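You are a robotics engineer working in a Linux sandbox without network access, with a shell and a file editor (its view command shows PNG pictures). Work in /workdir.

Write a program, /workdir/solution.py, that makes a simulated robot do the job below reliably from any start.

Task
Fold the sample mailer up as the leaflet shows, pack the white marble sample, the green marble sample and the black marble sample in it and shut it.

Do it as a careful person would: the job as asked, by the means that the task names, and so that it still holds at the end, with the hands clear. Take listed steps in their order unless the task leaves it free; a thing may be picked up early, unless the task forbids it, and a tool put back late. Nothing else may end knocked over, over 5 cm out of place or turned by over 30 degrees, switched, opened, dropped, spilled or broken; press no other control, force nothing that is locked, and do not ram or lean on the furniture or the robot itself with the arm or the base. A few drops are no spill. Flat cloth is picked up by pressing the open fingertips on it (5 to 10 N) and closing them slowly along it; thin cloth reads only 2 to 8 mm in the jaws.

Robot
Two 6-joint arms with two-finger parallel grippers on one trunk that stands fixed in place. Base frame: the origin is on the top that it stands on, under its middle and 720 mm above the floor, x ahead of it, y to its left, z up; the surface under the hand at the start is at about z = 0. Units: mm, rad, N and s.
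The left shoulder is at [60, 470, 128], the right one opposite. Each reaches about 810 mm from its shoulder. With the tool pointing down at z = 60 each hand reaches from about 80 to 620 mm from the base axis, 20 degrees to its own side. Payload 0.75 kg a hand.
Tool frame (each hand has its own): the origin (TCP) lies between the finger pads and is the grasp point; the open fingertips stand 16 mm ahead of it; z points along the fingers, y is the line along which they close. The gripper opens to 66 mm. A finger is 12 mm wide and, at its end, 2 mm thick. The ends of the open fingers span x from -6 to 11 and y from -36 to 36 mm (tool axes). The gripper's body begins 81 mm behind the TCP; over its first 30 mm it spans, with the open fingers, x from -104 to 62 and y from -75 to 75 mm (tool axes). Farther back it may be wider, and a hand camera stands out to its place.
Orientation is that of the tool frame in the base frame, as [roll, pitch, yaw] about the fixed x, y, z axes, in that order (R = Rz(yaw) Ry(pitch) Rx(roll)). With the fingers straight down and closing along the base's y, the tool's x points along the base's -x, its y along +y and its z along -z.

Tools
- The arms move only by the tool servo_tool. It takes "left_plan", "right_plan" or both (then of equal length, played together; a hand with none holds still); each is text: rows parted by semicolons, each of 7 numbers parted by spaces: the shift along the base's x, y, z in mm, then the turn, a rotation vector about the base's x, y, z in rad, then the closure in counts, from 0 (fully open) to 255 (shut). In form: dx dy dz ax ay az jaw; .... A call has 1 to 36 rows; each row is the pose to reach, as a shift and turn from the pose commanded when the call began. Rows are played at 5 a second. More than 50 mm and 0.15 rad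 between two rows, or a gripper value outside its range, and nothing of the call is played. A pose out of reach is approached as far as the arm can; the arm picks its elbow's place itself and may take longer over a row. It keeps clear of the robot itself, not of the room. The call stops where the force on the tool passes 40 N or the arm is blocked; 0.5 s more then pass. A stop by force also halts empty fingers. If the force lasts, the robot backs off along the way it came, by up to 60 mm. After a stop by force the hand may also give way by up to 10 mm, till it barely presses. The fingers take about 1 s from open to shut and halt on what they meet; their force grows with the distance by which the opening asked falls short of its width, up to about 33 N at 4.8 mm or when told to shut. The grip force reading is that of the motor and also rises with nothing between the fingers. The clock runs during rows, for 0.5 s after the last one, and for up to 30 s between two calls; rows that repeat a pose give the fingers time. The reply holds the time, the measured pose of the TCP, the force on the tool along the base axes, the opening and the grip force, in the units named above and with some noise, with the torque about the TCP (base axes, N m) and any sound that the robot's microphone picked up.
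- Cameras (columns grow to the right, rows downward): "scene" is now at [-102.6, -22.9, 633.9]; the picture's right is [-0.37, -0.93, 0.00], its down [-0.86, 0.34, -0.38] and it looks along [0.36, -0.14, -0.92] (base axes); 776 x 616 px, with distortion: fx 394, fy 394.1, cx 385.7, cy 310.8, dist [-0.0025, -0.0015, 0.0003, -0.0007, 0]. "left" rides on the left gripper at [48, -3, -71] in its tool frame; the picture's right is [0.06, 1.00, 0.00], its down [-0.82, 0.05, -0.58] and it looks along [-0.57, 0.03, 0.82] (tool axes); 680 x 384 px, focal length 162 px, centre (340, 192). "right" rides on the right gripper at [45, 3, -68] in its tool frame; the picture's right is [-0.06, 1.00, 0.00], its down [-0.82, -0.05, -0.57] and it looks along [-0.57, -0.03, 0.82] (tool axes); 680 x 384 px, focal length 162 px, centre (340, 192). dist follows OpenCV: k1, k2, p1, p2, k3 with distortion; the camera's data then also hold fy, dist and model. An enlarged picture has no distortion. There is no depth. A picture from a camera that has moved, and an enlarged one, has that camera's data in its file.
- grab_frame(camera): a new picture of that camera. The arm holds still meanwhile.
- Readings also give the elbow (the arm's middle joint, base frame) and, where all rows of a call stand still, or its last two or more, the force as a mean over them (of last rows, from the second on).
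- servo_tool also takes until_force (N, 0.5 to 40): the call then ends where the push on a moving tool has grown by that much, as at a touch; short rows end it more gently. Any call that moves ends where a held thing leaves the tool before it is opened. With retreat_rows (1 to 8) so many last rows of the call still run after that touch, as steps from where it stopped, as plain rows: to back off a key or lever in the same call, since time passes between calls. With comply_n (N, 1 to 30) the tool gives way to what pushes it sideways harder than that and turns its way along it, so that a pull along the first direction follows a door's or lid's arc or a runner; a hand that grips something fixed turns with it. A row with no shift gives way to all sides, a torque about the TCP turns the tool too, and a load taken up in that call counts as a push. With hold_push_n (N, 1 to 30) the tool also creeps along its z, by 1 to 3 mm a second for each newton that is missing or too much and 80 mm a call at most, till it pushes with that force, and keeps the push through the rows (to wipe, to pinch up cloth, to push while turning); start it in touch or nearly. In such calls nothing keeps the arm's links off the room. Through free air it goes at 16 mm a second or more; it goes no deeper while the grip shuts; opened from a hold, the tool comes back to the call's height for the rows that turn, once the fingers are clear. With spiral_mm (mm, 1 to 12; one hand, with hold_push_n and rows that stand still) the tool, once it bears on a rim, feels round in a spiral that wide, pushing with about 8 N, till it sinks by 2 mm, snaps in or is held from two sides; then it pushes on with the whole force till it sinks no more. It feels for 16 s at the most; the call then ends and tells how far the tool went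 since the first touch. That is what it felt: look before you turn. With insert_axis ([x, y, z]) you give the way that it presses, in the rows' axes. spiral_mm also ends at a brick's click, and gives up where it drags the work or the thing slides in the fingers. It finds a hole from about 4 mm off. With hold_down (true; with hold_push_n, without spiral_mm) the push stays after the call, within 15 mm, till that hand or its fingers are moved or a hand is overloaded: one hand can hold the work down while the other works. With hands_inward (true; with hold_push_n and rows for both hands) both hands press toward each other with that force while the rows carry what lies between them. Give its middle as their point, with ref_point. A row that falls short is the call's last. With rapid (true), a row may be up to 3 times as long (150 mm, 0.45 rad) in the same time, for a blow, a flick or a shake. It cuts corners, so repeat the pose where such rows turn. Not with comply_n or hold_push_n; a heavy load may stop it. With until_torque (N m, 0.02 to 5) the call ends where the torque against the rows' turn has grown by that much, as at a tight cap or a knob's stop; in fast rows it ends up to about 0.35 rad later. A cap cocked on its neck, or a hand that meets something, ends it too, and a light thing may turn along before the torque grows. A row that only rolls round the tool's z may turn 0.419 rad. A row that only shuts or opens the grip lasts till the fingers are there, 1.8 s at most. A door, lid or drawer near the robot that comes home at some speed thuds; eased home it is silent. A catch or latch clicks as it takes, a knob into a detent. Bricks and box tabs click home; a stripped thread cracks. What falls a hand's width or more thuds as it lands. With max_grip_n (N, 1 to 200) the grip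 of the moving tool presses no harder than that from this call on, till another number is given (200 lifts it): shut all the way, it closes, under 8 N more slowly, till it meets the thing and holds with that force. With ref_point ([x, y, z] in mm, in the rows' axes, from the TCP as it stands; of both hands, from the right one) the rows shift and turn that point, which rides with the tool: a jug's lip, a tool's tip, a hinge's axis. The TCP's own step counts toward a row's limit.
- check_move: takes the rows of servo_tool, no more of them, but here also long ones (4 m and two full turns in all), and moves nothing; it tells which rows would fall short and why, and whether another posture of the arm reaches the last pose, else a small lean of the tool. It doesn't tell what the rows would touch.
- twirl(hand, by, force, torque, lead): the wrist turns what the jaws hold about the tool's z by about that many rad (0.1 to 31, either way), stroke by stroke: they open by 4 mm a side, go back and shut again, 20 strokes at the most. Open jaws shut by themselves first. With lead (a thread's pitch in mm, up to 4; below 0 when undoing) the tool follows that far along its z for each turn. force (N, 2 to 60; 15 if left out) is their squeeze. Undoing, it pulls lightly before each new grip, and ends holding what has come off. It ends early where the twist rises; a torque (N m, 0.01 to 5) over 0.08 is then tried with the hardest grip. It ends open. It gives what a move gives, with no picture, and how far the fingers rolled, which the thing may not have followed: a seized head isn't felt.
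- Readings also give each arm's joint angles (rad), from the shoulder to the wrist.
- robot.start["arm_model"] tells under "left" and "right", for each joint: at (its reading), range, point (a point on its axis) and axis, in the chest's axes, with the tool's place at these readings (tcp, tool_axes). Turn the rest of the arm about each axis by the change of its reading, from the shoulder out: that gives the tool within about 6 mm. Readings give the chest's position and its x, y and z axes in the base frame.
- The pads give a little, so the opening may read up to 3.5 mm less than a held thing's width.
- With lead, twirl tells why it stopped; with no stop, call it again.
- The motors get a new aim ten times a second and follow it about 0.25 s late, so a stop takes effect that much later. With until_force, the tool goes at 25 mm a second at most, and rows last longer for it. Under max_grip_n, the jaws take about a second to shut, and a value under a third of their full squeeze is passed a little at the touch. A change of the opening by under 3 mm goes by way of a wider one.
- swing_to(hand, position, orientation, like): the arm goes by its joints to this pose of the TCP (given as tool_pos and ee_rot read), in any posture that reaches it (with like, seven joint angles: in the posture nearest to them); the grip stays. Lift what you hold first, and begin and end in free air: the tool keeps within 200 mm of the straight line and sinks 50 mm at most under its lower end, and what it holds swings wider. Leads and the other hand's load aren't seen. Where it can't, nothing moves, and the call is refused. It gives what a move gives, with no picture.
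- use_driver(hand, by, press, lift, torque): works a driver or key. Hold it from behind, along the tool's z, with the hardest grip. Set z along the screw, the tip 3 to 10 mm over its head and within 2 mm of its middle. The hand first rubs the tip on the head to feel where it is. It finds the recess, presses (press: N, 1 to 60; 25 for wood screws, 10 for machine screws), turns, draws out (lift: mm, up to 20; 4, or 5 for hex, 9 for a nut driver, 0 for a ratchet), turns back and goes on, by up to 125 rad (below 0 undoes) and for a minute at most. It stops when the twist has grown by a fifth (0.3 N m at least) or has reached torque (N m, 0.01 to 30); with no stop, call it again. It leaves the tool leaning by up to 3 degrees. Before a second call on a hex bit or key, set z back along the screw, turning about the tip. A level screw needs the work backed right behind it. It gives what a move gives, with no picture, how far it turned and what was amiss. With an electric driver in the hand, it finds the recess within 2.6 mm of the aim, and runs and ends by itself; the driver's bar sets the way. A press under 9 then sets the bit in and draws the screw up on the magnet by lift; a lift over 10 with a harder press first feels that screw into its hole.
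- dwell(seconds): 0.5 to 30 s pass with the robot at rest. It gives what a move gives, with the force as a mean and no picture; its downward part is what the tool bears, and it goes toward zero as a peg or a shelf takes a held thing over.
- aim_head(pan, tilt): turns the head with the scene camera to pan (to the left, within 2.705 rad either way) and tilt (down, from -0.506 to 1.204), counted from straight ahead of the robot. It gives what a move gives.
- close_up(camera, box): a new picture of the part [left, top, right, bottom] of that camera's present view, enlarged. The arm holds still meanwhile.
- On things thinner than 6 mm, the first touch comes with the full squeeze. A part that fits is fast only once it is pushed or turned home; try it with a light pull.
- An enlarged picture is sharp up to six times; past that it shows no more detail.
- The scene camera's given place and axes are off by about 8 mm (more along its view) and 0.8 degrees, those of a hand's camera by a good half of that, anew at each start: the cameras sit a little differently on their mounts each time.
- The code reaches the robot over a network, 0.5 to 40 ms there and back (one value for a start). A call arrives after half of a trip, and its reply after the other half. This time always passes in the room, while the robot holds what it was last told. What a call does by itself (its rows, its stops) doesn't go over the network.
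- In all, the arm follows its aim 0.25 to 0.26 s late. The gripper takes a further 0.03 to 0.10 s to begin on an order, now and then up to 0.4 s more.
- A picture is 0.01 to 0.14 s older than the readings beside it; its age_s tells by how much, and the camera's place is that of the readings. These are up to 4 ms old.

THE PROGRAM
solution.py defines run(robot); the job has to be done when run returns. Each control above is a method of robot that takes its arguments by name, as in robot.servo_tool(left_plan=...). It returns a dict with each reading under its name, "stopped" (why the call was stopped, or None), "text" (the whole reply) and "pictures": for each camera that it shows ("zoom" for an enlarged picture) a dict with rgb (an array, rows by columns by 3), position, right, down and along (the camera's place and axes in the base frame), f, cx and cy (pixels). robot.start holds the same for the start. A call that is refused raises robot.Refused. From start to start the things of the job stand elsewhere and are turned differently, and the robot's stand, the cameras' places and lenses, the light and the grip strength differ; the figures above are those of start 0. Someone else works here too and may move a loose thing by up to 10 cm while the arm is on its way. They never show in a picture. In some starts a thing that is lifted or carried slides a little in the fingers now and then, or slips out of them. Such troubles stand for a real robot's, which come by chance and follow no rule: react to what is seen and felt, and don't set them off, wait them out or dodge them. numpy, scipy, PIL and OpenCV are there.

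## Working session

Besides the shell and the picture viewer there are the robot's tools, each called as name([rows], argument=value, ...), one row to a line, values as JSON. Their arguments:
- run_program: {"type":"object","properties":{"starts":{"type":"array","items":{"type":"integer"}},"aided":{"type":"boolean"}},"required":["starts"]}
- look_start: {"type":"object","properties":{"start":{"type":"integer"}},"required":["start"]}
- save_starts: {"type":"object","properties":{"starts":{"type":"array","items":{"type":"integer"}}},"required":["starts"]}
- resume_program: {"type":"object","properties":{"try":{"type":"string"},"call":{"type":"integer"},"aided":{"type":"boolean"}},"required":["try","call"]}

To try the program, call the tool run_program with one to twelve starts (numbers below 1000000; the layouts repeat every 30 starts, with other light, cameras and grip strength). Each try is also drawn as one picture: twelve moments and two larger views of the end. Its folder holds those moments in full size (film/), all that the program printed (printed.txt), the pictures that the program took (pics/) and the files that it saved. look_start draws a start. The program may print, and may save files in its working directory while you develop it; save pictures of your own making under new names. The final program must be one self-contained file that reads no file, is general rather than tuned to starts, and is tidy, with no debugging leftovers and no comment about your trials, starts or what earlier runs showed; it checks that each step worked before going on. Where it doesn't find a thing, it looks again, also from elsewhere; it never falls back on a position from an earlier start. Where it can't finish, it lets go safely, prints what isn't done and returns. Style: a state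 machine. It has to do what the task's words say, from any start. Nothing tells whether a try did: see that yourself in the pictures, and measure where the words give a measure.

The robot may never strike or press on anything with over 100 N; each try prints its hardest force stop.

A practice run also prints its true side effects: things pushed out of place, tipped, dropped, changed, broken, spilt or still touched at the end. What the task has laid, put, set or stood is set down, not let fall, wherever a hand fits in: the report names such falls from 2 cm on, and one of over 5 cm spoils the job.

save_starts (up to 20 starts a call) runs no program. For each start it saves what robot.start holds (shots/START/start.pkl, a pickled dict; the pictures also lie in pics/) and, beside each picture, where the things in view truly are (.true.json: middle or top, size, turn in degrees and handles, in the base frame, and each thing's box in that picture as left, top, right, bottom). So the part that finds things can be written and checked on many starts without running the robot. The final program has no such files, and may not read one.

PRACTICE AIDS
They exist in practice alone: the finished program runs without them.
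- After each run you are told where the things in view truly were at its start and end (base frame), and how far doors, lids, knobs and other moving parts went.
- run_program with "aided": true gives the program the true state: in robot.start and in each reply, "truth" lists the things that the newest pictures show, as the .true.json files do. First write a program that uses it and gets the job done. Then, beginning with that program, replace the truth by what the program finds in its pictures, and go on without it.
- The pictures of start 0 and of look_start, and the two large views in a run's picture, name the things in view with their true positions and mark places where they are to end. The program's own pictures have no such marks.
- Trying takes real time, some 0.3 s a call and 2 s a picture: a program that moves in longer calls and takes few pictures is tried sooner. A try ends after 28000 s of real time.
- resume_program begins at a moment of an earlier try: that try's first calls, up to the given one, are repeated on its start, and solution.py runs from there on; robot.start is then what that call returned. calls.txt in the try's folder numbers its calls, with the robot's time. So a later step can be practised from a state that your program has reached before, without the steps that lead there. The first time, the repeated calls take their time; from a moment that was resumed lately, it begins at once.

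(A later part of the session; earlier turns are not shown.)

run_program(starts=[73,74,75,76,79,80,81,82,83,84,85,87], aided=true)

```text
start 73: the program ran to its end; ended at 1219 s after 753 calls; force stops 1, the hardest at 40 N; side effects: none; picture: runs/059_start73/film.png
truly, at the start (base frame, mm): sample mailer middle [89.0, -215.0, 2.0], turned -81.0 degrees; marble sample middle [199.0, 66.0, 8.0], turned -53.0 degrees; sample mailer inside top [93.0, -215.0, 3.0], turned -81.0 degrees; marble sample middle [349.0, -64.0, 8.0], turned 36.0 degrees; marble sample middle [313.0, 55.0, 8.0], turned -179.0 degrees; sample mailer left lid wing middle [243.0, -92.0, 2.0], turned to 0.0 degrees (shut 90.0, open 0.0); sample mailer left back ear middle [156.0, -94.0, 2.0], turned to 0.0 degrees (shut 90.0, open 0.0); sample mailer tuck flap middle [336.0, -178.0, 2.0], turned to -0.0 degrees (shut 90.0, open 0.0); sample mailer lid middle [257.0, -190.0, 2.0], turned to -0.0 degrees (shut 90.0, open 0.0); sample mailer left inner wall middle [62.0, -36.0, 2.0], turned to 0.0 degrees (shut 90.0, open 0.0); sample mailer left wall top middle [67.0, -67.0, 2.0], turned to 0.0 degrees (shut 90.0, open 0.0); sample mailer back wall middle [174.0, -202.0, 2.0], turned to -0.0 degrees (shut 90.0, open 0.0); sample mailer right lid wing middle [273.0, -287.0, 2.0], turned to 0.0 degrees (shut 90.0, open 0.0); sample mailer left outer wall middle [72.0, -99.0, 2.0], turned to -0.0 degrees (shut 90.0, open 0.0); sample mailer right back ear middle [189.0, -311.0, 2.0], turned to 0.0 degrees (shut 90.0, open 0.0); sample mailer right inner wall middle [117.0, -395.0, 2.0], turned to 0.0 degrees (shut 90.0, open 0.0)
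truly, at the end (base frame, mm): sample mailer middle [226.0, 7.0, 2.0], turned -84.0 degrees; sample mailer inside top [230.0, 7.0, 3.0], turned -84.0 degrees; barrel lid middle [295.0, 315.0, 13.0], turned -90.0 degrees; tumbler barrel middle [415.0, 425.0, 50.0], turned -90.0 degrees; bearing block middle [240.0, 585.0, 14.0], turned -93.0 degrees; thumb nut middle [395.0, 315.0, 8.0], turned 90.0 degrees; bearing block middle [240.0, 645.0, 14.0], turned -80.0 degrees; sample mailer left wall top middle [217.0, 91.0, 60.0], turned to 80.4 degrees (shut 90.0, open 0.0); bearing block middle [240.0, 705.0, 14.0], turned -98.0 degrees; sample mailer left outer wall middle [216.0, 95.0, 31.0], turned to 89.6 degrees (shut 90.0, open 0.0); tumbler frame middle [365.0, 663.0, 48.0], turned -90.0 degrees; sample mailer left inner wall middle [217.0, 88.0, 32.0], turned to 98.8 degrees (shut 90.0, open 0.0); sample mailer left front ear middle [184.0, 88.0, 30.0], turned to 89.5 degrees (shut 90.0, open 0.0); sample mailer left lid wing middle [218.0, 81.0, 36.0], turned to 96.1 degrees (shut 90.0, open 0.0); leaflet middle [581.0, -208.0, 133.0], turned -84.0 degrees; sample mailer right wall top middle [235.0, -78.0, 60.0], turned to 81.1 degrees (shut 90.0, open 0.0)
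truly, parts that move: sample mailer left lid wing turns from 90 (shut) to 0 (open) degrees: 0 at the start, -0.6 to 163.8 on the way, 96.1 at the end; sample mailer left back ear turns from 90 (shut) to 0 (open) degrees: 0 at the start, -20.2 to 131.3 on the way, 89.5 at the end; sample mailer tuck flap turns from 90 (shut) to 0 (open) degrees: -0 at the start, -7.2 to 123.7 on the way, 88.5 at the end; sample mailer lid turns from 90 (shut) to 0 (open) degrees: -0 at the start, -0.2 to 91.1 on the way, 91.1 at the end; sample mailer left inner wall turns from 90 (shut) to 0 (open) degrees: 0 at the start, -0.1 to 109.7 on the way, 98.8 at the end; sample mailer left wall top turns from 90 (shut) to 0 (open) degrees: 0 at the start, -0.3 to 93.5 on the way, 80.4 at the end; sample mailer back wall turns from 90 (shut) to 0 (open) degrees: -0 at the start, -0 to 145.3 on the way, 91.3 at the end; sample mailer right lid wing turns from 90 (shut) to 0 (open) degrees: 0 at the start, 0 to 158.2 on the way, 94 at the end
The mailer is folded, packed and shut.

start 74: the program ran to its end; ended at 1138 s after 682 calls; force stops 0; side effects: none; picture: runs/059_start74/film.png
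truly, at the start (base frame, mm): sample mailer middle [48.0, -274.0, 2.0], turned -102.0 degrees; marble sample middle [243.0, 7.0, 8.0], turned -78.0 degrees; sample mailer inside top [52.0, -275.0, 3.0], turned -102.0 degrees; marble sample middle [275.0, -87.0, 8.0], turned -58.0 degrees; marble sample middle [370.0, 44.0, 8.0], turned -60.0 degrees; tumbler barrel middle [415.0, 425.0, 50.0], turned -90.0 degrees; sample mailer tuck flap middle [292.0, -327.0, 2.0], turned to -0.0 degrees (shut 90.0, open 0.0); sample mailer right lid wing middle [193.0, -406.0, 2.0], turned to 0.0 degrees (shut 90.0, open 0.0); thumb nut middle [395.0, 315.0, 8.0], turned 90.0 degrees; sample mailer lid middle [213.0, -310.0, 2.0], turned to -0.0 degrees (shut 90.0, open 0.0); barrel lid middle [295.0, 315.0, 13.0], turned -90.0 degrees; bearing block middle [240.0, 585.0, 14.0], turned -93.0 degrees; tumbler frame middle [365.0, 663.0, 48.0], turned -90.0 degrees; sample mailer right back ear middle [107.0, -399.0, 2.0], turned to 0.0 degrees (shut 90.0, open 0.0); leaflet middle [628.0, 640.0, 133.0], turned -90.0 degrees; sample mailer back wall middle [131.0, -292.0, 2.0], turned to -0.0 degrees (shut 90.0, open 0.0)
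truly, at the end (base frame, mm): sample mailer middle [219.0, 6.0, 2.0], turned -90.0 degrees; sample mailer inside top [223.0, 6.0, 3.0], turned -90.0 degrees; barrel lid middle [295.0, 315.0, 13.0], turned -90.0 degrees; tumbler barrel middle [415.0, 425.0, 50.0], turned -90.0 degrees; thumb nut middle [395.0, 315.0, 8.0], turned 90.0 degrees; bearing block middle [240.0, 585.0, 14.0], turned -93.0 degrees; bearing block middle [240.0, 645.0, 14.0], turned -80.0 degrees; sample mailer left wall top middle [219.0, 92.0, 60.0], turned to 80.7 degrees (shut 90.0, open 0.0); sample mailer left outer wall middle [219.0, 95.0, 31.0], turned to 89.6 degrees (shut 90.0, open 0.0); sample mailer left inner wall middle [219.0, 88.0, 32.0], turned to 98.5 degrees (shut 90.0, open 0.0); sample mailer left front ear middle [187.0, 92.0, 30.0], turned to 89.5 degrees (shut 90.0, open 0.0); sample mailer left lid wing middle [223.0, 81.0, 36.0], turned to 95.7 degrees (shut 90.0, open 0.0); bearing block middle [240.0, 705.0, 14.0], turned -98.0 degrees; tumbler frame middle [365.0, 663.0, 48.0], turned -90.0 degrees; sample mailer right wall top middle [218.0, -79.0, 60.0], turned to 81.9 degrees (shut 90.0, open 0.0); sample mailer right outer wall middle [218.0, -82.0, 31.0], turned to 89.6 degrees (shut 90.0, open 0.0)
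truly, parts that move: sample mailer tuck flap turns from 90 (shut) to 0 (open) degrees: -0 at the start, -3.6 to 105.7 on the way, 84.9 at the end; sample mailer right lid wing turns from 90 (shut) to 0 (open) degrees: 0 at the start, -0.9 to 158.6 on the way, 93.3 at the end; sample mailer lid turns from 90 (shut) to 0 (open) degrees: -0 at the start, -0.5 to 94.3 on the way, 94.3 at the end; sample mailer right back ear turns from 90 (shut) to 0 (open) degrees: 0 at the start, -20 to 130.4 on the way, 89.5 at the end; sample mailer back wall turns from 90 (shut) to 0 (open) degrees: -0 at the start, -0 to 145.2 on the way, 88.1 at the end; sample mailer left lid wing turns from 90 (shut) to 0 (open) degrees: 0 at the start, -0.3 to 161.9 on the way, 95.7 at the end; sample mailer left inner wall turns from 90 (shut) to 0 (open) degrees: 0 at the start, 0 to 110.4 on the way, 98.5 at the end; sample mailer left back ear turns from 90 (shut) to 0 (open) degrees: 0 at the start, -20 to 130.7 on the way, 89.5 at the end
The mailer is folded, packed and shut.

start 75: the program ran to its end; ended at 1230 s after 733 calls; force stops 0; side effects: none; picture: runs/059_start75/film.png
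truly, at the start (base frame, mm): sample mailer middle [49.0, -168.0, 2.0], turned -99.0 degrees; marble sample middle [406.0, 25.0, 8.0], turned 5.0 degrees; sample mailer inside top [53.0, -168.0, 3.0], turned -99.0 degrees; marble sample middle [388.0, -48.0, 8.0], turned -180.0 degrees; marble sample middle [261.0, 101.0, 8.0], turned -48.0 degrees; sample mailer left lid wing middle [233.0, -97.0, 2.0], turned to 0.0 degrees (shut 90.0, open 0.0); sample mailer left back ear middle [149.0, -72.0, 2.0], turned to 0.0 degrees (shut 90.0, open 0.0); sample mailer lid middle [216.0, -194.0, 2.0], turned to -0.0 degrees (shut 90.0, open 0.0); sample mailer tuck flap middle [296.0, -207.0, 2.0], turned to -0.0 degrees (shut 90.0, open 0.0); sample mailer left inner wall middle [77.0, 12.0, 2.0], turned to 0.0 degrees (shut 90.0, open 0.0); sample mailer left wall top middle [72.0, -20.0, 2.0], turned to 0.0 degrees (shut 90.0, open 0.0); sample mailer left outer wall middle [67.0, -52.0, 2.0], turned to -0.0 degrees (shut 90.0, open 0.0); sample mailer back wall middle [134.0, -181.0, 2.0], turned to -0.0 degrees (shut 90.0, open 0.0); leaflet middle [594.0, -217.0, 133.0], turned -86.0 degrees; sample mailer right lid wing middle [202.0, -291.0, 2.0], turned to 0.0 degrees (shut 90.0, open 0.0); sample mailer left front ear middle [-17.0, -46.0, 2.0], turned to -0.0 degrees (shut 90.0, open 0.0)
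truly, at the end (base frame, mm): sample mailer middle [216.0, 8.0, 2.0], turned -90.0 degrees; sample mailer inside top [220.0, 8.0, 3.0], turned -90.0 degrees; barrel lid middle [295.0, 315.0, 13.0], turned -90.0 degrees; tumbler barrel middle [415.0, 425.0, 50.0], turned -90.0 degrees; bearing block middle [240.0, 585.0, 14.0], turned -93.0 degrees; thumb nut middle [395.0, 315.0, 8.0], turned 90.0 degrees; bearing block middle [240.0, 645.0, 14.0], turned -80.0 degrees; bearing block middle [240.0, 705.0, 14.0], turned -98.0 degrees; sample mailer left wall top middle [216.0, 93.0, 60.0], turned to 80.0 degrees (shut 90.0, open 0.0); tumbler frame middle [365.0, 663.0, 48.0], turned -90.0 degrees; sample mailer left outer wall middle [216.0, 96.0, 31.0], turned to 89.6 degrees (shut 90.0, open 0.0); sample mailer left inner wall middle [216.0, 89.0, 32.0], turned to 99.2 degrees (shut 90.0, open 0.0); sample mailer left lid wing middle [219.0, 83.0, 36.0], turned to 95.0 degrees (shut 90.0, open 0.0); sample mailer right wall top middle [216.0, -77.0, 60.0], turned to 82.8 degrees (shut 90.0, open 0.0); sample mailer right outer wall middle [216.0, -81.0, 31.0], turned to 89.5 degrees (shut 90.0, open 0.0); leaflet middle [594.0, -217.0, 133.0], turned -86.0 degrees
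truly, parts that move: sample mailer left lid wing turns from 90 (shut) to 0 (open) degrees: 0 at the start, -1.2 to 159.5 on the way, 95 at the end; sample mailer left back ear turns from 90 (shut) to 0 (open) degrees: 0 at the start, -18.7 to 131.9 on the way, 89.5 at the end; sample mailer lid turns from 90 (shut) to 0 (open) degrees: -0 at the start, -0.1 to 93.2 on the way, 93.2 at the end; sample mailer tuck flap turns from 90 (shut) to 0 (open) degrees: -0 at the start, -7.2 to 112 on the way, 86.1 at the end; sample mailer left inner wall turns from 90 (shut) to 0 (open) degrees: 0 at the start, 0 to 110.7 on the way, 99.2 at the end; sample mailer left wall top turns from 90 (shut) to 0 (open) degrees: 0 at the start, -0.2 to 90.4 on the way, 80 at the end; sample mailer left outer wall turns from 90 (shut) to 0 (open) degrees: -0 at the start, -0 to 90.2 on the way, 89.6 at the end; sample mailer back wall turns from 90 (shut) to 0 (open) degrees: -0 at the start, -0.1 to 144.7 on the way, 89.2 at the end
The mailer is folded, packed and shut.

start 76: the program ran to its end; ended at 1185 s after 696 calls; force stops 1, the hardest at 40 N; side effects: none; picture: runs/059_start76/film.png
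truly, at the start (base frame, mm): sample mailer middle [192.0, -247.0, 2.0], turned -122.0 degrees; marble sample middle [230.0, 10.0, 8.0], turned 22.0 degrees; sample mailer inside top [196.0, -249.0, 3.0], turned -122.0 degrees; marble sample middle [364.0, -67.0, 8.0], turned -74.0 degrees; marble sample middle [333.0, 32.0, 8.0], turned 60.0 degrees; tumbler barrel middle [415.0, 425.0, 50.0], turned -90.0 degrees; sample mailer right lid wing middle [284.0, -421.0, 2.0], turned to 0.0 degrees (shut 90.0, open 0.0); sample mailer right back ear middle [205.0, -385.0, 2.0], turned to 0.0 degrees (shut 90.0, open 0.0); sample mailer lid middle [335.0, -337.0, 2.0], turned to -0.0 degrees (shut 90.0, open 0.0); sample mailer back wall middle [265.0, -293.0, 2.0], turned to -0.0 degrees (shut 90.0, open 0.0); thumb nut middle [395.0, 315.0, 8.0], turned 90.0 degrees; sample mailer tuck flap middle [403.0, -380.0, 2.0], turned to -0.0 degrees (shut 90.0, open 0.0); sample mailer right outer wall middle [129.0, -346.0, 2.0], turned to -0.0 degrees (shut 90.0, open 0.0); sample mailer right wall top middle [112.0, -374.0, 2.0], turned to 0.0 degrees (shut 90.0, open 0.0); barrel lid middle [295.0, 315.0, 13.0], turned -90.0 degrees; bearing block middle [240.0, 585.0, 14.0], turned -93.0 degrees
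truly, at the end (base frame, mm): sample mailer middle [211.0, 8.0, 2.0], turned -87.0 degrees; sample mailer inside top [215.0, 8.0, 3.0], turned -87.0 degrees; barrel lid middle [295.0, 315.0, 13.0], turned -90.0 degrees; tumbler barrel middle [415.0, 425.0, 50.0], turned -90.0 degrees; bearing block middle [240.0, 585.0, 14.0], turned -93.0 degrees; thumb nut middle [395.0, 315.0, 8.0], turned 90.0 degrees; bearing block middle [240.0, 645.0, 14.0], turned -80.0 degrees; sample mailer left wall top middle [207.0, 93.0, 60.0], turned to 81.9 degrees (shut 90.0, open 0.0); sample mailer left outer wall middle [206.0, 96.0, 31.0], turned to 89.6 degrees (shut 90.0, open 0.0); sample mailer left inner wall middle [207.0, 89.0, 32.0], turned to 97.4 degrees (shut 90.0, open 0.0); bearing block middle [240.0, 705.0, 14.0], turned -98.0 degrees; sample mailer left lid wing middle [210.0, 83.0, 36.0], turned to 94.8 degrees (shut 90.0, open 0.0); tumbler frame middle [365.0, 663.0, 48.0], turned -90.0 degrees; sample mailer right wall top middle [216.0, -78.0, 60.0], turned to 80.3 degrees (shut 90.0, open 0.0); sample mailer right outer wall middle [216.0, -81.0, 31.0], turned to 89.6 degrees (shut 90.0, open 0.0); sample mailer right inner wall middle [216.0, -74.0, 32.0], turned to 98.9 degrees (shut 90.0, open 0.0)
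truly, parts that move: sample mailer right lid wing turns from 90 (shut) to 0 (open) degrees: 0 at the start, 0 to 170.4 on the way, 89 at the end; sample mailer right back ear turns from 90 (shut) to 0 (open) degrees: 0 at the start, -18.1 to 130.4 on the way, 89.5 at the end; sample mailer lid turns from 90 (shut) to 0 (open) degrees: -0 at the start, -0.1 to 93.9 on the way, 93.8 at the end; sample mailer back wall turns from 90 (shut) to 0 (open) degrees: -0 at the start, -0.3 to 144.4 on the way, 88.6 at the end; sample mailer tuck flap turns from 90 (shut) to 0 (open) degrees: -0 at the start, -7.4 to 110.8 on the way, 85.4 at the end; sample mailer right outer wall turns from 90 (shut) to 0 (open) degrees: -0 at the start, -0.1 to 90 on the way, 89.6 at the end; sample mailer right wall top turns from 90 (shut) to 0 (open) degrees: 0 at the start, -0.2 to 98 on the way, 80.3 at the end; sample mailer left inner wall turns from 90 (shut) to 0 (open) degrees: 0 at the start, 0 to 109.6 on the way, 97.4 at the end
The mailer is folded, packed and shut.

start 79: the program ran to its end; ended at 1244 s after 770 calls; force stops 0; side effects: none; picture: runs/059_start79/film.png
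truly, at the start (base frame, mm): sample mailer middle [215.0, -337.0, 2.0], turned 163.0 degrees; marble sample middle [10.0, -150.0, 8.0], turned -53.0 degrees; sample mailer inside top [214.0, -340.0, 3.0], turned 163.0 degrees; marble sample middle [289.0, -99.0, 8.0], turned 78.0 degrees; marble sample middle [187.0, -22.0, 8.0], turned -10.0 degrees; tumbler frame middle [365.0, 563.0, 48.0], turned -90.0 degrees; tumbler barrel middle [415.0, 325.0, 50.0], turned -90.0 degrees; bearing block middle [240.0, 485.0, 14.0], turned -93.0 degrees; leaflet middle [628.0, 540.0, 133.0], turned -90.0 degrees; thumb nut middle [395.0, 215.0, 8.0], turned 90.0 degrees; sample mailer left outer wall middle [327.0, -372.0, 2.0], turned to -0.0 degrees (shut 90.0, open 0.0); sample mailer left wall top middle [358.0, -382.0, 2.0], turned to 0.0 degrees (shut 90.0, open 0.0); sample mailer left inner wall middle [388.0, -391.0, 2.0], turned to 0.0 degrees (shut 90.0, open 0.0); sample mailer left front ear middle [345.0, -289.0, 2.0], turned to -0.0 degrees (shut 90.0, open 0.0); barrel lid middle [295.0, 215.0, 13.0], turned -90.0 degrees; sample mailer left back ear middle [294.0, -450.0, 2.0], turned to 0.0 degrees (shut 90.0, open 0.0)
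truly, at the end (base frame, mm): sample mailer middle [195.0, -39.0, 2.0], turned -89.0 degrees; sample mailer inside top [199.0, -39.0, 3.0], turned -89.0 degrees; bearing block middle [240.0, 485.0, 14.0], turned -93.0 degrees; bearing block middle [240.0, 545.0, 14.0], turned -80.0 degrees; tumbler barrel middle [415.0, 325.0, 50.0], turned -90.0 degrees; bearing block middle [240.0, 605.0, 14.0], turned -98.0 degrees; tumbler frame middle [365.0, 563.0, 48.0], turned -90.0 degrees; barrel lid middle [296.0, 170.0, 13.0], turned -89.0 degrees; thumb nut middle [395.0, 215.0, 8.0], turned 90.0 degrees; bearing block middle [240.0, 665.0, 14.0], turned -85.0 degrees; leaflet middle [557.0, -287.0, 133.0], turned -83.0 degrees; sample mailer right wall top middle [197.0, -124.0, 60.0], turned to 83.8 degrees (shut 90.0, open 0.0); gear guard middle [245.0, 730.0, 33.0], turned -84.0 degrees; sample mailer right outer wall middle [197.0, -128.0, 31.0], turned to 89.5 degrees (shut 90.0, open 0.0); sample mailer right inner wall middle [197.0, -121.0, 32.0], turned to 95.4 degrees (shut 90.0, open 0.0); sample mailer right lid wing middle [198.0, -115.0, 36.0], turned to 93.3 degrees (shut 90.0, open 0.0)
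truly, parts that move: sample mailer left outer wall turns from 90 (shut) to 0 (open) degrees: -0 at the start, -0 to 90.3 on the way, 89.6 at the end; sample mailer left wall top turns from 90 (shut) to 0 (open) degrees: 0 at the start, -0.3 to 91.4 on the way, 80.2 at the end; sample mailer left inner wall turns from 90 (shut) to 0 (open) degrees: 0 at the start, 0 to 110.5 on the way, 99 at the end; sample mailer left front ear turns from 90 (shut) to 0 (open) degrees: -0 at the start, -35.6 to 136.6 on the way, 89.5 at the end; sample mailer left back ear turns from 90 (shut) to 0 (open) degrees: 0 at the start, -21.3 to 126.8 on the way, 89.5 at the end; sample mailer back wall turns from 90 (shut) to 0 (open) degrees: -0 at the start, -0.2 to 145.7 on the way, 90.1 at the end; sample mailer left lid wing turns from 90 (shut) to 0 (open) degrees: 0 at the start, -0.2 to 159.9 on the way, 95.2 at the end; sample mailer lid turns from 90 (shut) to 0 (open) degrees: -0 at the start, -0.2 to 92.4 on the way, 92.4 at the end
The mailer is folded, packed and shut.

start 80: the program ran to its end; ended at 1220 s after 734 calls; force stops 1, the hardest at 40 N; side effects: none; picture: runs/059_start80/film.png
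truly, at the start (base frame, mm): sample mailer middle [69.0, -249.0, 2.0], turned -60.0 degrees; marble sample middle [228.0, 50.0, 8.0], turned 114.0 degrees; sample mailer inside top [72.0, -247.0, 3.0], turned -60.0 degrees; marble sample middle [354.0, -76.0, 8.0], turned -54.0 degrees; marble sample middle [344.0, 34.0, 8.0], turned 149.0 degrees; tumbler barrel middle [415.0, 425.0, 50.0], turned -90.0 degrees; thumb nut middle [395.0, 315.0, 8.0], turned 90.0 degrees; leaflet middle [561.0, -257.0, 133.0], turned -83.0 degrees; barrel lid middle [295.0, 315.0, 13.0], turned -90.0 degrees; bearing block middle [240.0, 585.0, 14.0], turned -93.0 degrees; sample mailer right lid wing middle [266.0, -250.0, 2.0], turned to 0.0 degrees (shut 90.0, open 0.0); sample mailer right back ear middle [196.0, -303.0, 2.0], turned to 0.0 degrees (shut 90.0, open 0.0); tumbler frame middle [365.0, 663.0, 48.0], turned -90.0 degrees; leaflet middle [629.0, 640.0, 133.0], turned -90.0 degrees; sample mailer right inner wall middle [159.0, -407.0, 2.0], turned to 0.0 degrees (shut 90.0, open 0.0); sample mailer right wall top middle [143.0, -379.0, 2.0], turned to 0.0 degrees (shut 90.0, open 0.0)
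truly, at the end (base frame, mm): sample mailer middle [214.0, 17.0, 2.0], turned -88.0 degrees; sample mailer inside top [218.0, 17.0, 3.0], turned -88.0 degrees; barrel lid middle [295.0, 315.0, 13.0], turned -90.0 degrees; tumbler barrel middle [415.0, 425.0, 50.0], turned -90.0 degrees; bearing block middle [240.0, 585.0, 14.0], turned -93.0 degrees; thumb nut middle [395.0, 315.0, 8.0], turned 90.0 degrees; bearing block middle [240.0, 645.0, 14.0], turned -80.0 degrees; sample mailer left wall top middle [212.0, 102.0, 60.0], turned to 81.3 degrees (shut 90.0, open 0.0); leaflet middle [561.0, -257.0, 133.0], turned -83.0 degrees; bearing block middle [240.0, 705.0, 14.0], turned -98.0 degrees; sample mailer left outer wall middle [212.0, 105.0, 31.0], turned to 89.6 degrees (shut 90.0, open 0.0); sample mailer left inner wall middle [212.0, 98.0, 32.0], turned to 97.9 degrees (shut 90.0, open 0.0); tumbler frame middle [365.0, 663.0, 48.0], turned -90.0 degrees; sample mailer left front ear middle [180.0, 101.0, 30.0], turned to 89.5 degrees (shut 90.0, open 0.0); sample mailer left lid wing middle [215.0, 91.0, 36.0], turned to 96.2 degrees (shut 90.0, open 0.0); sample mailer right wall top middle [217.0, -69.0, 60.0], turned to 81.9 degrees (shut 90.0, open 0.0)
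truly, parts that move: sample mailer right lid wing turns from 90 (shut) to 0 (open) degrees: 0 at the start, 0 to 169.4 on the way, 89 at the end; sample mailer right back ear turns from 90 (shut) to 0 (open) degrees: 0 at the start, -20.8 to 132.2 on the way, 89.5 at the end; sample mailer right inner wall turns from 90 (shut) to 0 (open) degrees: 0 at the start, 0 to 109.5 on the way, 97.3 at the end; sample mailer right wall top turns from 90 (shut) to 0 (open) degrees: 0 at the start, -0.2 to 98 on the way, 81.9 at the end; sample mailer right outer wall turns from 90 (shut) to 0 (open) degrees: -0 at the start, -0.1 to 90.2 on the way, 89.6 at the end; sample mailer right front ear turns from 90 (shut) to 0 (open) degrees: -0 at the start, -42.4 to 140.5 on the way, 89.5 at the end; sample mailer left lid wing turns from 90 (shut) to 0 (open) degrees: 0 at the start, 0 to 163 on the way, 96.2 at the end; sample mailer tuck flap turns from 90 (shut) to 0 (open) degrees: -0 at the start, -6.9 to 103.7 on the way, 85.5 at the end
The mailer is folded, packed and shut.

start 81: the program ran to its end; ended at 1316 s after 790 calls; force stops 0; side effects: none; picture: runs/059_start81/film.png
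truly, at the start (base frame, mm): sample mailer middle [117.0, -240.0, 2.0], turned -100.0 degrees; marble sample middle [357.0, -85.0, 8.0], turned -18.0 degrees; sample mailer inside top [121.0, -241.0, 3.0], turned -100.0 degrees; marble sample middle [98.0, 36.0, 8.0], turned 167.0 degrees; marble sample middle [240.0, -90.0, 8.0], turned 0.0 degrees; tumbler barrel middle [415.0, 425.0, 50.0], turned -90.0 degrees; thumb nut middle [395.0, 315.0, 8.0], turned 90.0 degrees; barrel lid middle [295.0, 315.0, 13.0], turned -90.0 degrees; tumbler frame middle [365.0, 663.0, 48.0], turned -90.0 degrees; bearing block middle [240.0, 645.0, 14.0], turned -80.0 degrees; leaflet middle [628.0, 640.0, 133.0], turned -90.0 degrees; sample mailer right lid wing middle [267.0, -368.0, 2.0], turned to 0.0 degrees (shut 90.0, open 0.0); bearing block middle [240.0, 705.0, 14.0], turned -98.0 degrees; sample mailer tuck flap middle [363.0, -286.0, 2.0], turned to -0.0 degrees (shut 90.0, open 0.0); sample mailer lid middle [284.0, -271.0, 2.0], turned to -0.0 degrees (shut 90.0, open 0.0); sample mailer right back ear middle [180.0, -364.0, 2.0], turned to 0.0 degrees (shut 90.0, open 0.0)
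truly, at the end (base frame, mm): sample mailer middle [211.0, 4.0, 2.0], turned -85.0 degrees; sample mailer inside top [215.0, 4.0, 3.0], turned -85.0 degrees; barrel lid middle [295.0, 315.0, 13.0], turned -90.0 degrees; tumbler barrel middle [415.0, 425.0, 50.0], turned -90.0 degrees; bearing block middle [240.0, 585.0, 14.0], turned -93.0 degrees; thumb nut middle [395.0, 315.0, 8.0], turned 90.0 degrees; bearing block middle [240.0, 645.0, 14.0], turned -80.0 degrees; sample mailer left wall top middle [203.0, 89.0, 60.0], turned to 81.3 degrees (shut 90.0, open 0.0); bearing block middle [240.0, 705.0, 14.0], turned -98.0 degrees; sample mailer left outer wall middle [203.0, 92.0, 31.0], turned to 89.6 degrees (shut 90.0, open 0.0); tumbler frame middle [365.0, 663.0, 48.0], turned -90.0 degrees; sample mailer left inner wall middle [203.0, 85.0, 32.0], turned to 97.9 degrees (shut 90.0, open 0.0); sample mailer left lid wing middle [206.0, 80.0, 36.0], turned to 91.3 degrees (shut 90.0, open 0.0); sample mailer right wall top middle [218.0, -81.0, 60.0], turned to 81.1 degrees (shut 90.0, open 0.0); sample mailer right outer wall middle [219.0, -84.0, 31.0], turned to 89.6 degrees (shut 90.0, open 0.0); sample mailer right inner wall middle [218.0, -77.0, 32.0], turned to 98.1 degrees (shut 90.0, open 0.0)
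truly, parts that move: sample mailer right lid wing turns from 90 (shut) to 0 (open) degrees: 0 at the start, -0.3 to 161.9 on the way, 89 at the end; sample mailer tuck flap turns from 90 (shut) to 0 (open) degrees: -0 at the start, -6.1 to 114.9 on the way, 85.9 at the end; sample mailer lid turns from 90 (shut) to 0 (open) degrees: -0 at the start, -0.5 to 93.4 on the way, 93.4 at the end; sample mailer right back ear turns from 90 (shut) to 0 (open) degrees: 0 at the start, -18.6 to 135.7 on the way, 89.5 at the end; sample mailer back wall turns from 90 (shut) to 0 (open) degrees: -0 at the start, -0.1 to 144.6 on the way, 89 at the end; sample mailer right wall top turns from 90 (shut) to 0 (open) degrees: 0 at the start, -0.2 to 96.6 on the way, 81.1 at the end; sample mailer right outer wall turns from 90 (shut) to 0 (open) degrees: -0 at the start, -0.1 to 90.2 on the way, 89.6 at the end; sample mailer left inner wall turns from 90 (shut) to 0 (open) degrees: 0 at the start, 0 to 109.5 on the way, 97.9 at the end
The mailer is folded, packed and shut.

start 82: the program ran to its end; ended at 1144 s after 693 calls; force stops 0; side effects: none; picture: runs/059_start82/film.png
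truly, at the start (base frame, mm): sample mailer middle [35.0, -254.0, 2.0], turned -93.0 degrees; marble sample middle [123.0, 72.0, 8.0], turned -91.0 degrees; sample mailer inside top [39.0, -254.0, 3.0], turned -93.0 degrees; marble sample middle [320.0, -77.0, 8.0], turned -84.0 degrees; marble sample middle [233.0, 37.0, 8.0], turned -48.0 degrees; tumbler barrel middle [415.0, 425.0, 50.0], turned -90.0 degrees; thumb nut middle [395.0, 315.0, 8.0], turned 90.0 degrees; barrel lid middle [295.0, 315.0, 13.0], turned -90.0 degrees; bearing block middle [240.0, 585.0, 14.0], turned -93.0 degrees; tumbler frame middle [365.0, 663.0, 48.0], turned -90.0 degrees; bearing block middle [240.0, 645.0, 14.0], turned -80.0 degrees; leaflet middle [628.0, 640.0, 133.0], turned -90.0 degrees; bearing block middle [240.0, 705.0, 14.0], turned -98.0 degrees; sample mailer right lid wing middle [199.0, -362.0, 2.0], turned to 0.0 degrees (shut 90.0, open 0.0); bearing block middle [240.0, 765.0, 14.0], turned -85.0 degrees; sample mailer tuck flap middle [284.0, -268.0, 2.0], turned to -0.0 degrees (shut 90.0, open 0.0)
truly, at the end (base frame, mm): sample mailer middle [217.0, 12.0, 2.0], turned -87.0 degrees; sample mailer inside top [221.0, 12.0, 3.0], turned -87.0 degrees; barrel lid middle [295.0, 315.0, 13.0], turned -90.0 degrees; tumbler barrel middle [415.0, 425.0, 50.0], turned -90.0 degrees; bearing block middle [240.0, 585.0, 14.0], turned -93.0 degrees; thumb nut middle [395.0, 315.0, 8.0], turned 90.0 degrees; bearing block middle [240.0, 645.0, 14.0], turned -80.0 degrees; sample mailer left wall top middle [213.0, 97.0, 60.0], turned to 80.5 degrees (shut 90.0, open 0.0); bearing block middle [240.0, 705.0, 14.0], turned -98.0 degrees; sample mailer left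 outer wall middle [212.0, 101.0, 31.0], turned to 89.6 degrees (shut 90.0, open 0.0); tumbler frame middle [365.0, 663.0, 48.0], turned -90.0 degrees; sample mailer left inner wall middle [213.0, 94.0, 32.0], turned to 98.7 degrees (shut 90.0, open 0.0); sample mailer left front ear middle [180.0, 95.0, 30.0], turned to 89.5 degrees (shut 90.0, open 0.0); sample mailer left lid wing middle [217.0, 88.0, 36.0], turned to 94.7 degrees (shut 90.0, open 0.0); sample mailer right wall top middle [222.0, -73.0, 60.0], turned to 81.7 degrees (shut 90.0, open 0.0); sample mailer right outer wall middle [222.0, -76.0, 31.0], turned to 89.6 degrees (shut 90.0, open 0.0)
truly, parts that move: sample mailer right lid wing turns from 90 (shut) to 0 (open) degrees: 0 at the start, 0 to 156.5 on the way, 91.4 at the end; sample mailer tuck flap turns from 90 (shut) to 0 (open) degrees: -0 at the start, -6 to 106.6 on the way, 84.6 at the end; sample mailer right back ear turns from 90 (shut) to 0 (open) degrees: 0 at the start, -20.5 to 136.1 on the way, 89.5 at the end; sample mailer lid turns from 90 (shut) to 0 (open) degrees: -0 at the start, -0.2 to 94.6 on the way, 94.5 at the end; sample mailer back wall turns from 90 (shut) to 0 (open) degrees: -0 at the start, -0 to 145.4 on the way, 87.9 at the end; sample mailer right outer wall turns from 90 (shut) to 0 (open) degrees: -0 at the start, -0.1 to 90.3 on the way, 89.6 at the end; sample mailer right wall top turns from 90 (shut) to 0 (open) degrees: 0 at the start, -0.2 to 97.9 on the way, 81.7 at the end; sample mailer left inner wall turns from 90 (shut) to 0 (open) degrees: 0 at the start, -0.1 to 109.7 on the way, 98.7 at the end
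The mailer is folded, packed and shut.

start 83: the program ran to its end; ended at 1148 s after 698 calls; force stops 0; side effects: none; picture: runs/059_start83/film.png
truly, at the start (base frame, mm): sample mailer middle [168.0, -285.0, 2.0], turned -120.0 degrees; marble sample middle [126.0, 27.0, 8.0], turned -102.0 degrees; sample mailer inside top [171.0, -287.0, 3.0], turned -120.0 degrees; marble sample middle [237.0, 30.0, 8.0], turned -53.0 degrees; marble sample middle [353.0, 13.0, 8.0], turned 2.0 degrees; tumbler barrel middle [415.0, 425.0, 50.0], turned -90.0 degrees; sample mailer lid middle [315.0, -370.0, 2.0], turned to -0.0 degrees (shut 90.0, open 0.0); sample mailer back wall middle [242.0, -328.0, 2.0], turned to -0.0 degrees (shut 90.0, open 0.0); sample mailer right lid wing middle [267.0, -455.0, 2.0], turned to 0.0 degrees (shut 90.0, open 0.0); sample mailer right back ear middle [186.0, -422.0, 2.0], turned to 0.0 degrees (shut 90.0, open 0.0); sample mailer tuck flap middle [384.0, -410.0, 2.0], turned to -0.0 degrees (shut 90.0, open 0.0); sample mailer left lid wing middle [365.0, -285.0, 2.0], turned to 0.0 degrees (shut 90.0, open 0.0); thumb nut middle [395.0, 315.0, 8.0], turned 90.0 degrees; sample mailer left back ear middle [296.0, -232.0, 2.0], turned to 0.0 degrees (shut 90.0, open 0.0); barrel lid middle [295.0, 315.0, 13.0], turned -90.0 degrees; sample mailer right outer wall middle [109.0, -387.0, 2.0], turned to -0.0 degrees (shut 90.0, open 0.0)
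truly, at the end (base frame, mm): sample mailer middle [211.0, 4.0, 2.0], turned -85.0 degrees; sample mailer inside top [215.0, 4.0, 3.0], turned -85.0 degrees; barrel lid middle [295.0, 315.0, 13.0], turned -90.0 degrees; tumbler barrel middle [415.0, 425.0, 50.0], turned -90.0 degrees; bearing block middle [240.0, 585.0, 14.0], turned -93.0 degrees; thumb nut middle [395.0, 315.0, 8.0], turned 90.0 degrees; bearing block middle [240.0, 645.0, 14.0], turned -80.0 degrees; sample mailer left wall top middle [204.0, 89.0, 60.0], turned to 80.5 degrees (shut 90.0, open 0.0); sample mailer left outer wall middle [204.0, 92.0, 31.0], turned to 89.6 degrees (shut 90.0, open 0.0); bearing block middle [240.0, 705.0, 14.0], turned -98.0 degrees; sample mailer left inner wall middle [204.0, 85.0, 32.0], turned to 98.7 degrees (shut 90.0, open 0.0); sample mailer left lid wing middle [208.0, 79.0, 36.0], turned to 94.6 degrees (shut 90.0, open 0.0); tumbler frame middle [365.0, 663.0, 48.0], turned -90.0 degrees; sample mailer left front ear middle [172.0, 86.0, 30.0], turned to 89.5 degrees (shut 90.0, open 0.0); sample mailer right wall top middle [218.0, -81.0, 60.0], turned to 81.8 degrees (shut 90.0, open 0.0); sample mailer right outer wall middle [218.0, -84.0, 31.0], turned to 89.6 degrees (shut 90.0, open 0.0)
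truly, parts that move: sample mailer lid turns from 90 (shut) to 0 (open) degrees: -0 at the start, -0.1 to 94.7 on the way, 94.6 at the end; sample mailer back wall turns from 90 (shut) to 0 (open) degrees: -0 at the start, -0.1 to 144.4 on the way, 87.8 at the end; sample mailer right lid wing turns from 90 (shut) to 0 (open) degrees: 0 at the start, -0.3 to 157.3 on the way, 93.8 at the end; sample mailer right back ear turns from 90 (shut) to 0 (open) degrees: 0 at the start, -18.1 to 133.1 on the way, 89.5 at the end; sample mailer tuck flap turns from 90 (shut) to 0 (open) degrees: -0 at the start, -7.7 to 106.3 on the way, 84.5 at the end; sample mailer left lid wing turns from 90 (shut) to 0 (open) degrees: 0 at the start, 0 to 158.7 on the way, 94.6 at the end; sample mailer left back ear turns from 90 (shut) to 0 (open) degrees: 0 at the start, -18.1 to 126.9 on the way, 89.5 at the end; sample mailer right outer wall turns from 90 (shut) to 0 (open) degrees: -0 at the start, -0.2 to 90.1 on the way, 89.6 at the end
The mailer is folded, packed and shut.

start 84: the program ran to its end; ended at 1067 s after 611 calls; force stops 1, the hardest at 40 N; side effects: none; picture: runs/059_start84/film.png
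truly, at the start (base frame, mm): sample mailer middle [64.0, -270.0, 2.0], turned -108.0 degrees; marble sample middle [246.0, -31.0, 8.0], turned 180.0 degrees; sample mailer inside top [68.0, -271.0, 3.0], turned -108.0 degrees; marble sample middle [326.0, 21.0, 8.0], turned 91.0 degrees; marble sample middle [285.0, 112.0, 8.0], turned -38.0 degrees; tumbler barrel middle [415.0, 425.0, 50.0], turned -90.0 degrees; thumb nut middle [395.0, 315.0, 8.0], turned 90.0 degrees; barrel lid middle [295.0, 315.0, 13.0], turned -90.0 degrees; bearing block middle [240.0, 585.0, 14.0], turned -93.0 degrees; tumbler frame middle [365.0, 663.0, 48.0], turned -90.0 degrees; bearing block middle [240.0, 645.0, 14.0], turned -80.0 degrees; leaflet middle [629.0, 640.0, 133.0], turned -90.0 degrees; sample mailer tuck flap middle [302.0, -346.0, 2.0], turned to -0.0 degrees (shut 90.0, open 0.0); sample mailer lid middle [225.0, -322.0, 2.0], turned to -0.0 degrees (shut 90.0, open 0.0); sample mailer left lid wing middle [256.0, -229.0, 2.0], turned to 0.0 degrees (shut 90.0, open 0.0); sample mailer right lid wing middle [196.0, -416.0, 2.0], turned to 0.0 degrees (shut 90.0, open 0.0)
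truly, at the end (base frame, mm): sample mailer middle [231.0, -3.0, 2.0], turned -75.0 degrees; marble sample middle [136.0, 264.0, 8.0], turned -91.0 degrees; sample mailer inside top [235.0, -2.0, 3.0], turned -75.0 degrees; marble sample middle [77.0, 265.0, 8.0], turned 89.0 degrees; marble sample middle [17.0, 264.0, 8.0], turned -91.0 degrees; barrel lid middle [295.0, 315.0, 13.0], turned -90.0 degrees; tumbler barrel middle [415.0, 425.0, 50.0], turned -90.0 degrees; bearing block middle [240.0, 585.0, 14.0], turned -93.0 degrees; thumb nut middle [395.0, 315.0, 8.0], turned 90.0 degrees; sample mailer left lid wing middle [284.0, 113.0, 113.0], turned to 0.2 degrees (shut 90.0, open 0.0); sample mailer left inner wall middle [183.0, 172.0, 2.0], turned to 0.1 degrees (shut 90.0, open 0.0); bearing block middle [240.0, 645.0, 14.0], turned -80.0 degrees; sample mailer left wall top middle [192.0, 141.0, 2.0], turned to -0.1 degrees (shut 90.0, open 0.0); sample mailer right inner wall middle [279.0, -179.0, 2.0], turned to 0.1 degrees (shut 90.0, open 0.0); sample mailer left back ear middle [245.0, 94.0, 34.0], turned to 77.2 degrees (shut 90.0, open 0.0); sample mailer left outer wall middle [200.0, 110.0, 2.0], turned to 0.3 degrees (shut 90.0, open 0.0)
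truly, parts that move: sample mailer tuck flap turns from 90 (shut) to 0 (open) degrees: -0 at the start, -8.2 to 28.3 on the way, 2.2 at the end; sample mailer lid turns from 90 (shut) to 0 (open) degrees: -0 at the start, -0.3 to 9.6 on the way, -0.1 at the end; sample mailer left lid wing turns from 90 (shut) to 0 (open) degrees: 0 at the start, 0 to 0.3 on the way, 0.2 at the end; sample mailer right lid wing turns from 90 (shut) to 0 (open) degrees: 0 at the start, 0 to 0.4 on the way, 0.3 at the end; sample mailer back wall turns from 90 (shut) to 0 (open) degrees: -0 at the start, -0.1 to 147.1 on the way, 77.5 at the end; sample mailer left back ear turns from 90 (shut) to 0 (open) degrees: 0 at the start, -25.1 to 134.6 on the way, 77.2 at the end; sample mailer right back ear turns from 90 (shut) to 0 (open) degrees: 0 at the start, -25.1 to 128 on the way, 73.8 at the end; sample mailer left inner wall turns from 90 (shut) to 0 (open) degrees: 0 at the start, -0.1 to 0.3 on the way, 0.1 at the end
Not done: rolling and locking the side walls; packing the samples; bending the tuck flap; shutting the lid (a hand was stopped: the left hand fell short).

start 85: the program ran to its end; ended at 463 s after 260 calls; force stops 0; side effects: none; picture: runs/059_start85/film.png
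truly, at the start (base frame, mm): sample mailer middle [18.0, -180.0, 2.0], turned -116.0 degrees; marble sample middle [190.0, -102.0, 8.0], turned 125.0 degrees; sample mailer inside top [22.0, -182.0, 3.0], turned -116.0 degrees; marble sample middle [326.0, -115.0, 8.0], turned -7.0 degrees; marble sample middle [124.0, 56.0, 8.0], turned 19.0 degrees; tumbler barrel middle [365.0, 375.0, 50.0], turned -90.0 degrees; leaflet middle [578.0, 590.0, 133.0], turned -90.0 degrees; tumbler frame middle [315.0, 613.0, 48.0], turned -90.0 degrees; thumb nut middle [345.0, 265.0, 8.0], turned 90.0 degrees; barrel lid middle [245.0, 265.0, 13.0], turned -90.0 degrees; sample mailer tuck flap middle [243.0, -288.0, 2.0], turned to -0.0 degrees (shut 90.0, open 0.0); leaflet middle [504.0, -222.0, 133.0], turned -90.0 degrees; sample mailer right lid wing middle [129.0, -342.0, 2.0], turned to 0.0 degrees (shut 90.0, open 0.0); sample mailer lid middle [171.0, -253.0, 2.0], turned to 0.0 degrees (shut 90.0, open 0.0); plain roller middle [315.0, 842.0, 25.0], turned -90.0 degrees
truly, at the end (base frame, mm): sample mailer middle [17.0, -181.0, 2.0], turned -116.0 degrees; marble sample middle [54.0, 265.0, 8.0], turned -87.0 degrees; sample mailer inside top [21.0, -183.0, 3.0], turned -116.0 degrees; marble sample middle [326.0, -115.0, 8.0], turned -7.0 degrees; marble sample middle [-4.0, 265.0, 8.0], turned -88.0 degrees; tumbler barrel middle [365.0, 375.0, 50.0], turned -90.0 degrees; barrel lid middle [245.0, 265.0, 13.0], turned -90.0 degrees; bearing block middle [190.0, 535.0, 14.0], turned -93.0 degrees; thumb nut middle [345.0, 265.0, 8.0], turned 90.0 degrees; sample mailer tuck flap middle [242.0, -290.0, 2.0], turned to -0.0 degrees (shut 90.0, open 0.0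); bearing block middle [190.0, 595.0, 14.0], turned -80.0 degrees; sample mailer right lid wing middle [128.0, -344.0, 2.0], turned to 0.0 degrees (shut 90.0, open 0.0); sample mailer lid middle [170.0, -255.0, 2.0], turned to 0.0 degrees (shut 90.0, open 0.0); tumbler frame middle [315.0, 613.0, 48.0], turned -90.0 degrees; bearing block middle [190.0, 655.0, 14.0], turned -98.0 degrees; leaflet middle [504.0, -222.0, 133.0], turned -90.0 degrees
truly, parts that move: sample mailer tuck flap turns from 90 (shut) to 0 (open) degrees: -0 at the start, -0 to -0 on the way, -0 at the end; sample mailer right lid wing turns from 90 (shut) to 0 (open) degrees: 0 at the start, 0 to 0 on the way, 0 at the end; sample mailer lid turns from 90 (shut) to 0 (open) degrees: 0 at the start, 0 to 0.1 on the way, 0 at the end; sample mailer right back ear turns from 90 (shut) to 0 (open) degrees: 0 at the start, 0 to 0 on the way, 0 at the end; sample mailer left lid wing turns from 90 (shut) to 0 (open) degrees: -0 at the start, -0 to -0 on the way, 0 at the end; sample mailer back wall turns from 90 (shut) to 0 (open) degrees: -0 at the start, -0 to -0 on the way, -0 at the end; sample mailer left inner wall turns from 90 (shut) to 0 (open) degrees: 0 at the start, 0 to 0 on the way, -0 at the end; sample mailer left wall top turns from 90 (shut) to 0 (open) degrees: 0 at the start, 0 to 0 on the way, -0 at the end
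Not done: making room for the mailer; sliding the blank between the arms; calibrating the arms; raising the front wall; raising the back wall; turning the mailer square; folding the ears in; rolling and locking the side walls; packing the samples; bending the tuck flap; shutting the lid (the green sample is not where it was seen).

start 87: the program ran to its end; ended at 1246 s after 739 calls; force stops 0; side effects: none; picture: runs/059_start87/film.png
truly, at the start (base frame, mm): sample mailer middle [138.0, -288.0, 2.0], turned -102.0 degrees; marble sample middle [315.0, -81.0, 8.0], turned -42.0 degrees; sample mailer inside top [142.0, -289.0, 3.0], turned -102.0 degrees; marble sample middle [421.0, -93.0, 8.0], turned 71.0 degrees; marble sample middle [200.0, 53.0, 8.0], turned 173.0 degrees; tumbler barrel middle [415.0, 425.0, 50.0], turned -90.0 degrees; thumb nut middle [395.0, 315.0, 8.0], turned 90.0 degrees; barrel lid middle [295.0, 315.0, 13.0], turned -90.0 degrees; tumbler frame middle [365.0, 663.0, 48.0], turned -90.0 degrees; sample mailer lid middle [304.0, -324.0, 2.0], turned to -0.0 degrees (shut 90.0, open 0.0); sample mailer right lid wing middle [283.0, -420.0, 2.0], turned to 0.0 degrees (shut 90.0, open 0.0); leaflet middle [628.0, 640.0, 133.0], turned -90.0 degrees; sample mailer back wall middle [222.0, -306.0, 2.0], turned to -0.0 degrees (shut 90.0, open 0.0); sample mailer right back ear middle [197.0, -413.0, 2.0], turned to 0.0 degrees (shut 90.0, open 0.0); sample mailer tuck flap middle [382.0, -341.0, 2.0], turned to -0.0 degrees (shut 90.0, open 0.0); sample mailer left lid wing middle [326.0, -228.0, 2.0], turned to 0.0 degrees (shut 90.0, open 0.0)
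truly, at the end (base frame, mm): sample mailer middle [215.0, 23.0, 2.0], turned -85.0 degrees; sample mailer inside top [218.0, 23.0, 3.0], turned -85.0 degrees; barrel lid middle [295.0, 315.0, 13.0], turned -90.0 degrees; tumbler barrel middle [415.0, 425.0, 50.0], turned -90.0 degrees; bearing block middle [240.0, 585.0, 14.0], turned -93.0 degrees; thumb nut middle [395.0, 315.0, 8.0], turned 90.0 degrees; bearing block middle [240.0, 645.0, 14.0], turned -80.0 degrees; sample mailer left wall top middle [207.0, 108.0, 60.0], turned to 80.3 degrees (shut 90.0, open 0.0); bearing block middle [240.0, 705.0, 14.0], turned -98.0 degrees; sample mailer left outer wall middle [207.0, 111.0, 31.0], turned to 89.6 degrees (shut 90.0, open 0.0); tumbler frame middle [365.0, 663.0, 48.0], turned -90.0 degrees; sample mailer left inner wall middle [208.0, 104.0, 32.0], turned to 98.9 degrees (shut 90.0, open 0.0); sample mailer left lid wing middle [210.0, 98.0, 36.0], turned to 92.9 degrees (shut 90.0, open 0.0); sample mailer left front ear middle [174.0, 105.0, 31.0], turned to 89.5 degrees (shut 90.0, open 0.0); sample mailer right wall top middle [222.0, -62.0, 60.0], turned to 81.0 degrees (shut 90.0, open 0.0); sample mailer right outer wall middle [222.0, -66.0, 31.0], turned to 89.6 degrees (shut 90.0, open 0.0)
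truly, parts that move: sample mailer lid turns from 90 (shut) to 0 (open) degrees: -0 at the start, -0.2 to 92.3 on the way, 92.3 at the end; sample mailer right lid wing turns from 90 (shut) to 0 (open) degrees: 0 at the start, -0.1 to 159.8 on the way, 93.5 at the end; sample mailer back wall turns from 90 (shut) to 0 (open) degrees: -0 at the start, -0.1 to 148.4 on the way, 90.1 at the end; sample mailer right back ear turns from 90 (shut) to 0 (open) degrees: 0 at the start, -27.8 to 131 on the way, 89.5 at the end; sample mailer tuck flap turns from 90 (shut) to 0 (open) degrees: -0 at the start, -7.7 to 113.1 on the way, 87 at the end; sample mailer left lid wing turns from 90 (shut) to 0 (open) degrees: 0 at the start, -0.1 to 164.2 on the way, 92.9 at the end; sample mailer right outer wall turns from 90 (shut) to 0 (open) degrees: -0 at the start, -0.2 to 90.4 on the way, 89.6 at the end; sample mailer left back ear turns from 90 (shut) to 0 (open) degrees: 0 at the start, -27.8 to 129.3 on the way, 89.5 at the end
The mailer is folded, packed and shut.
```

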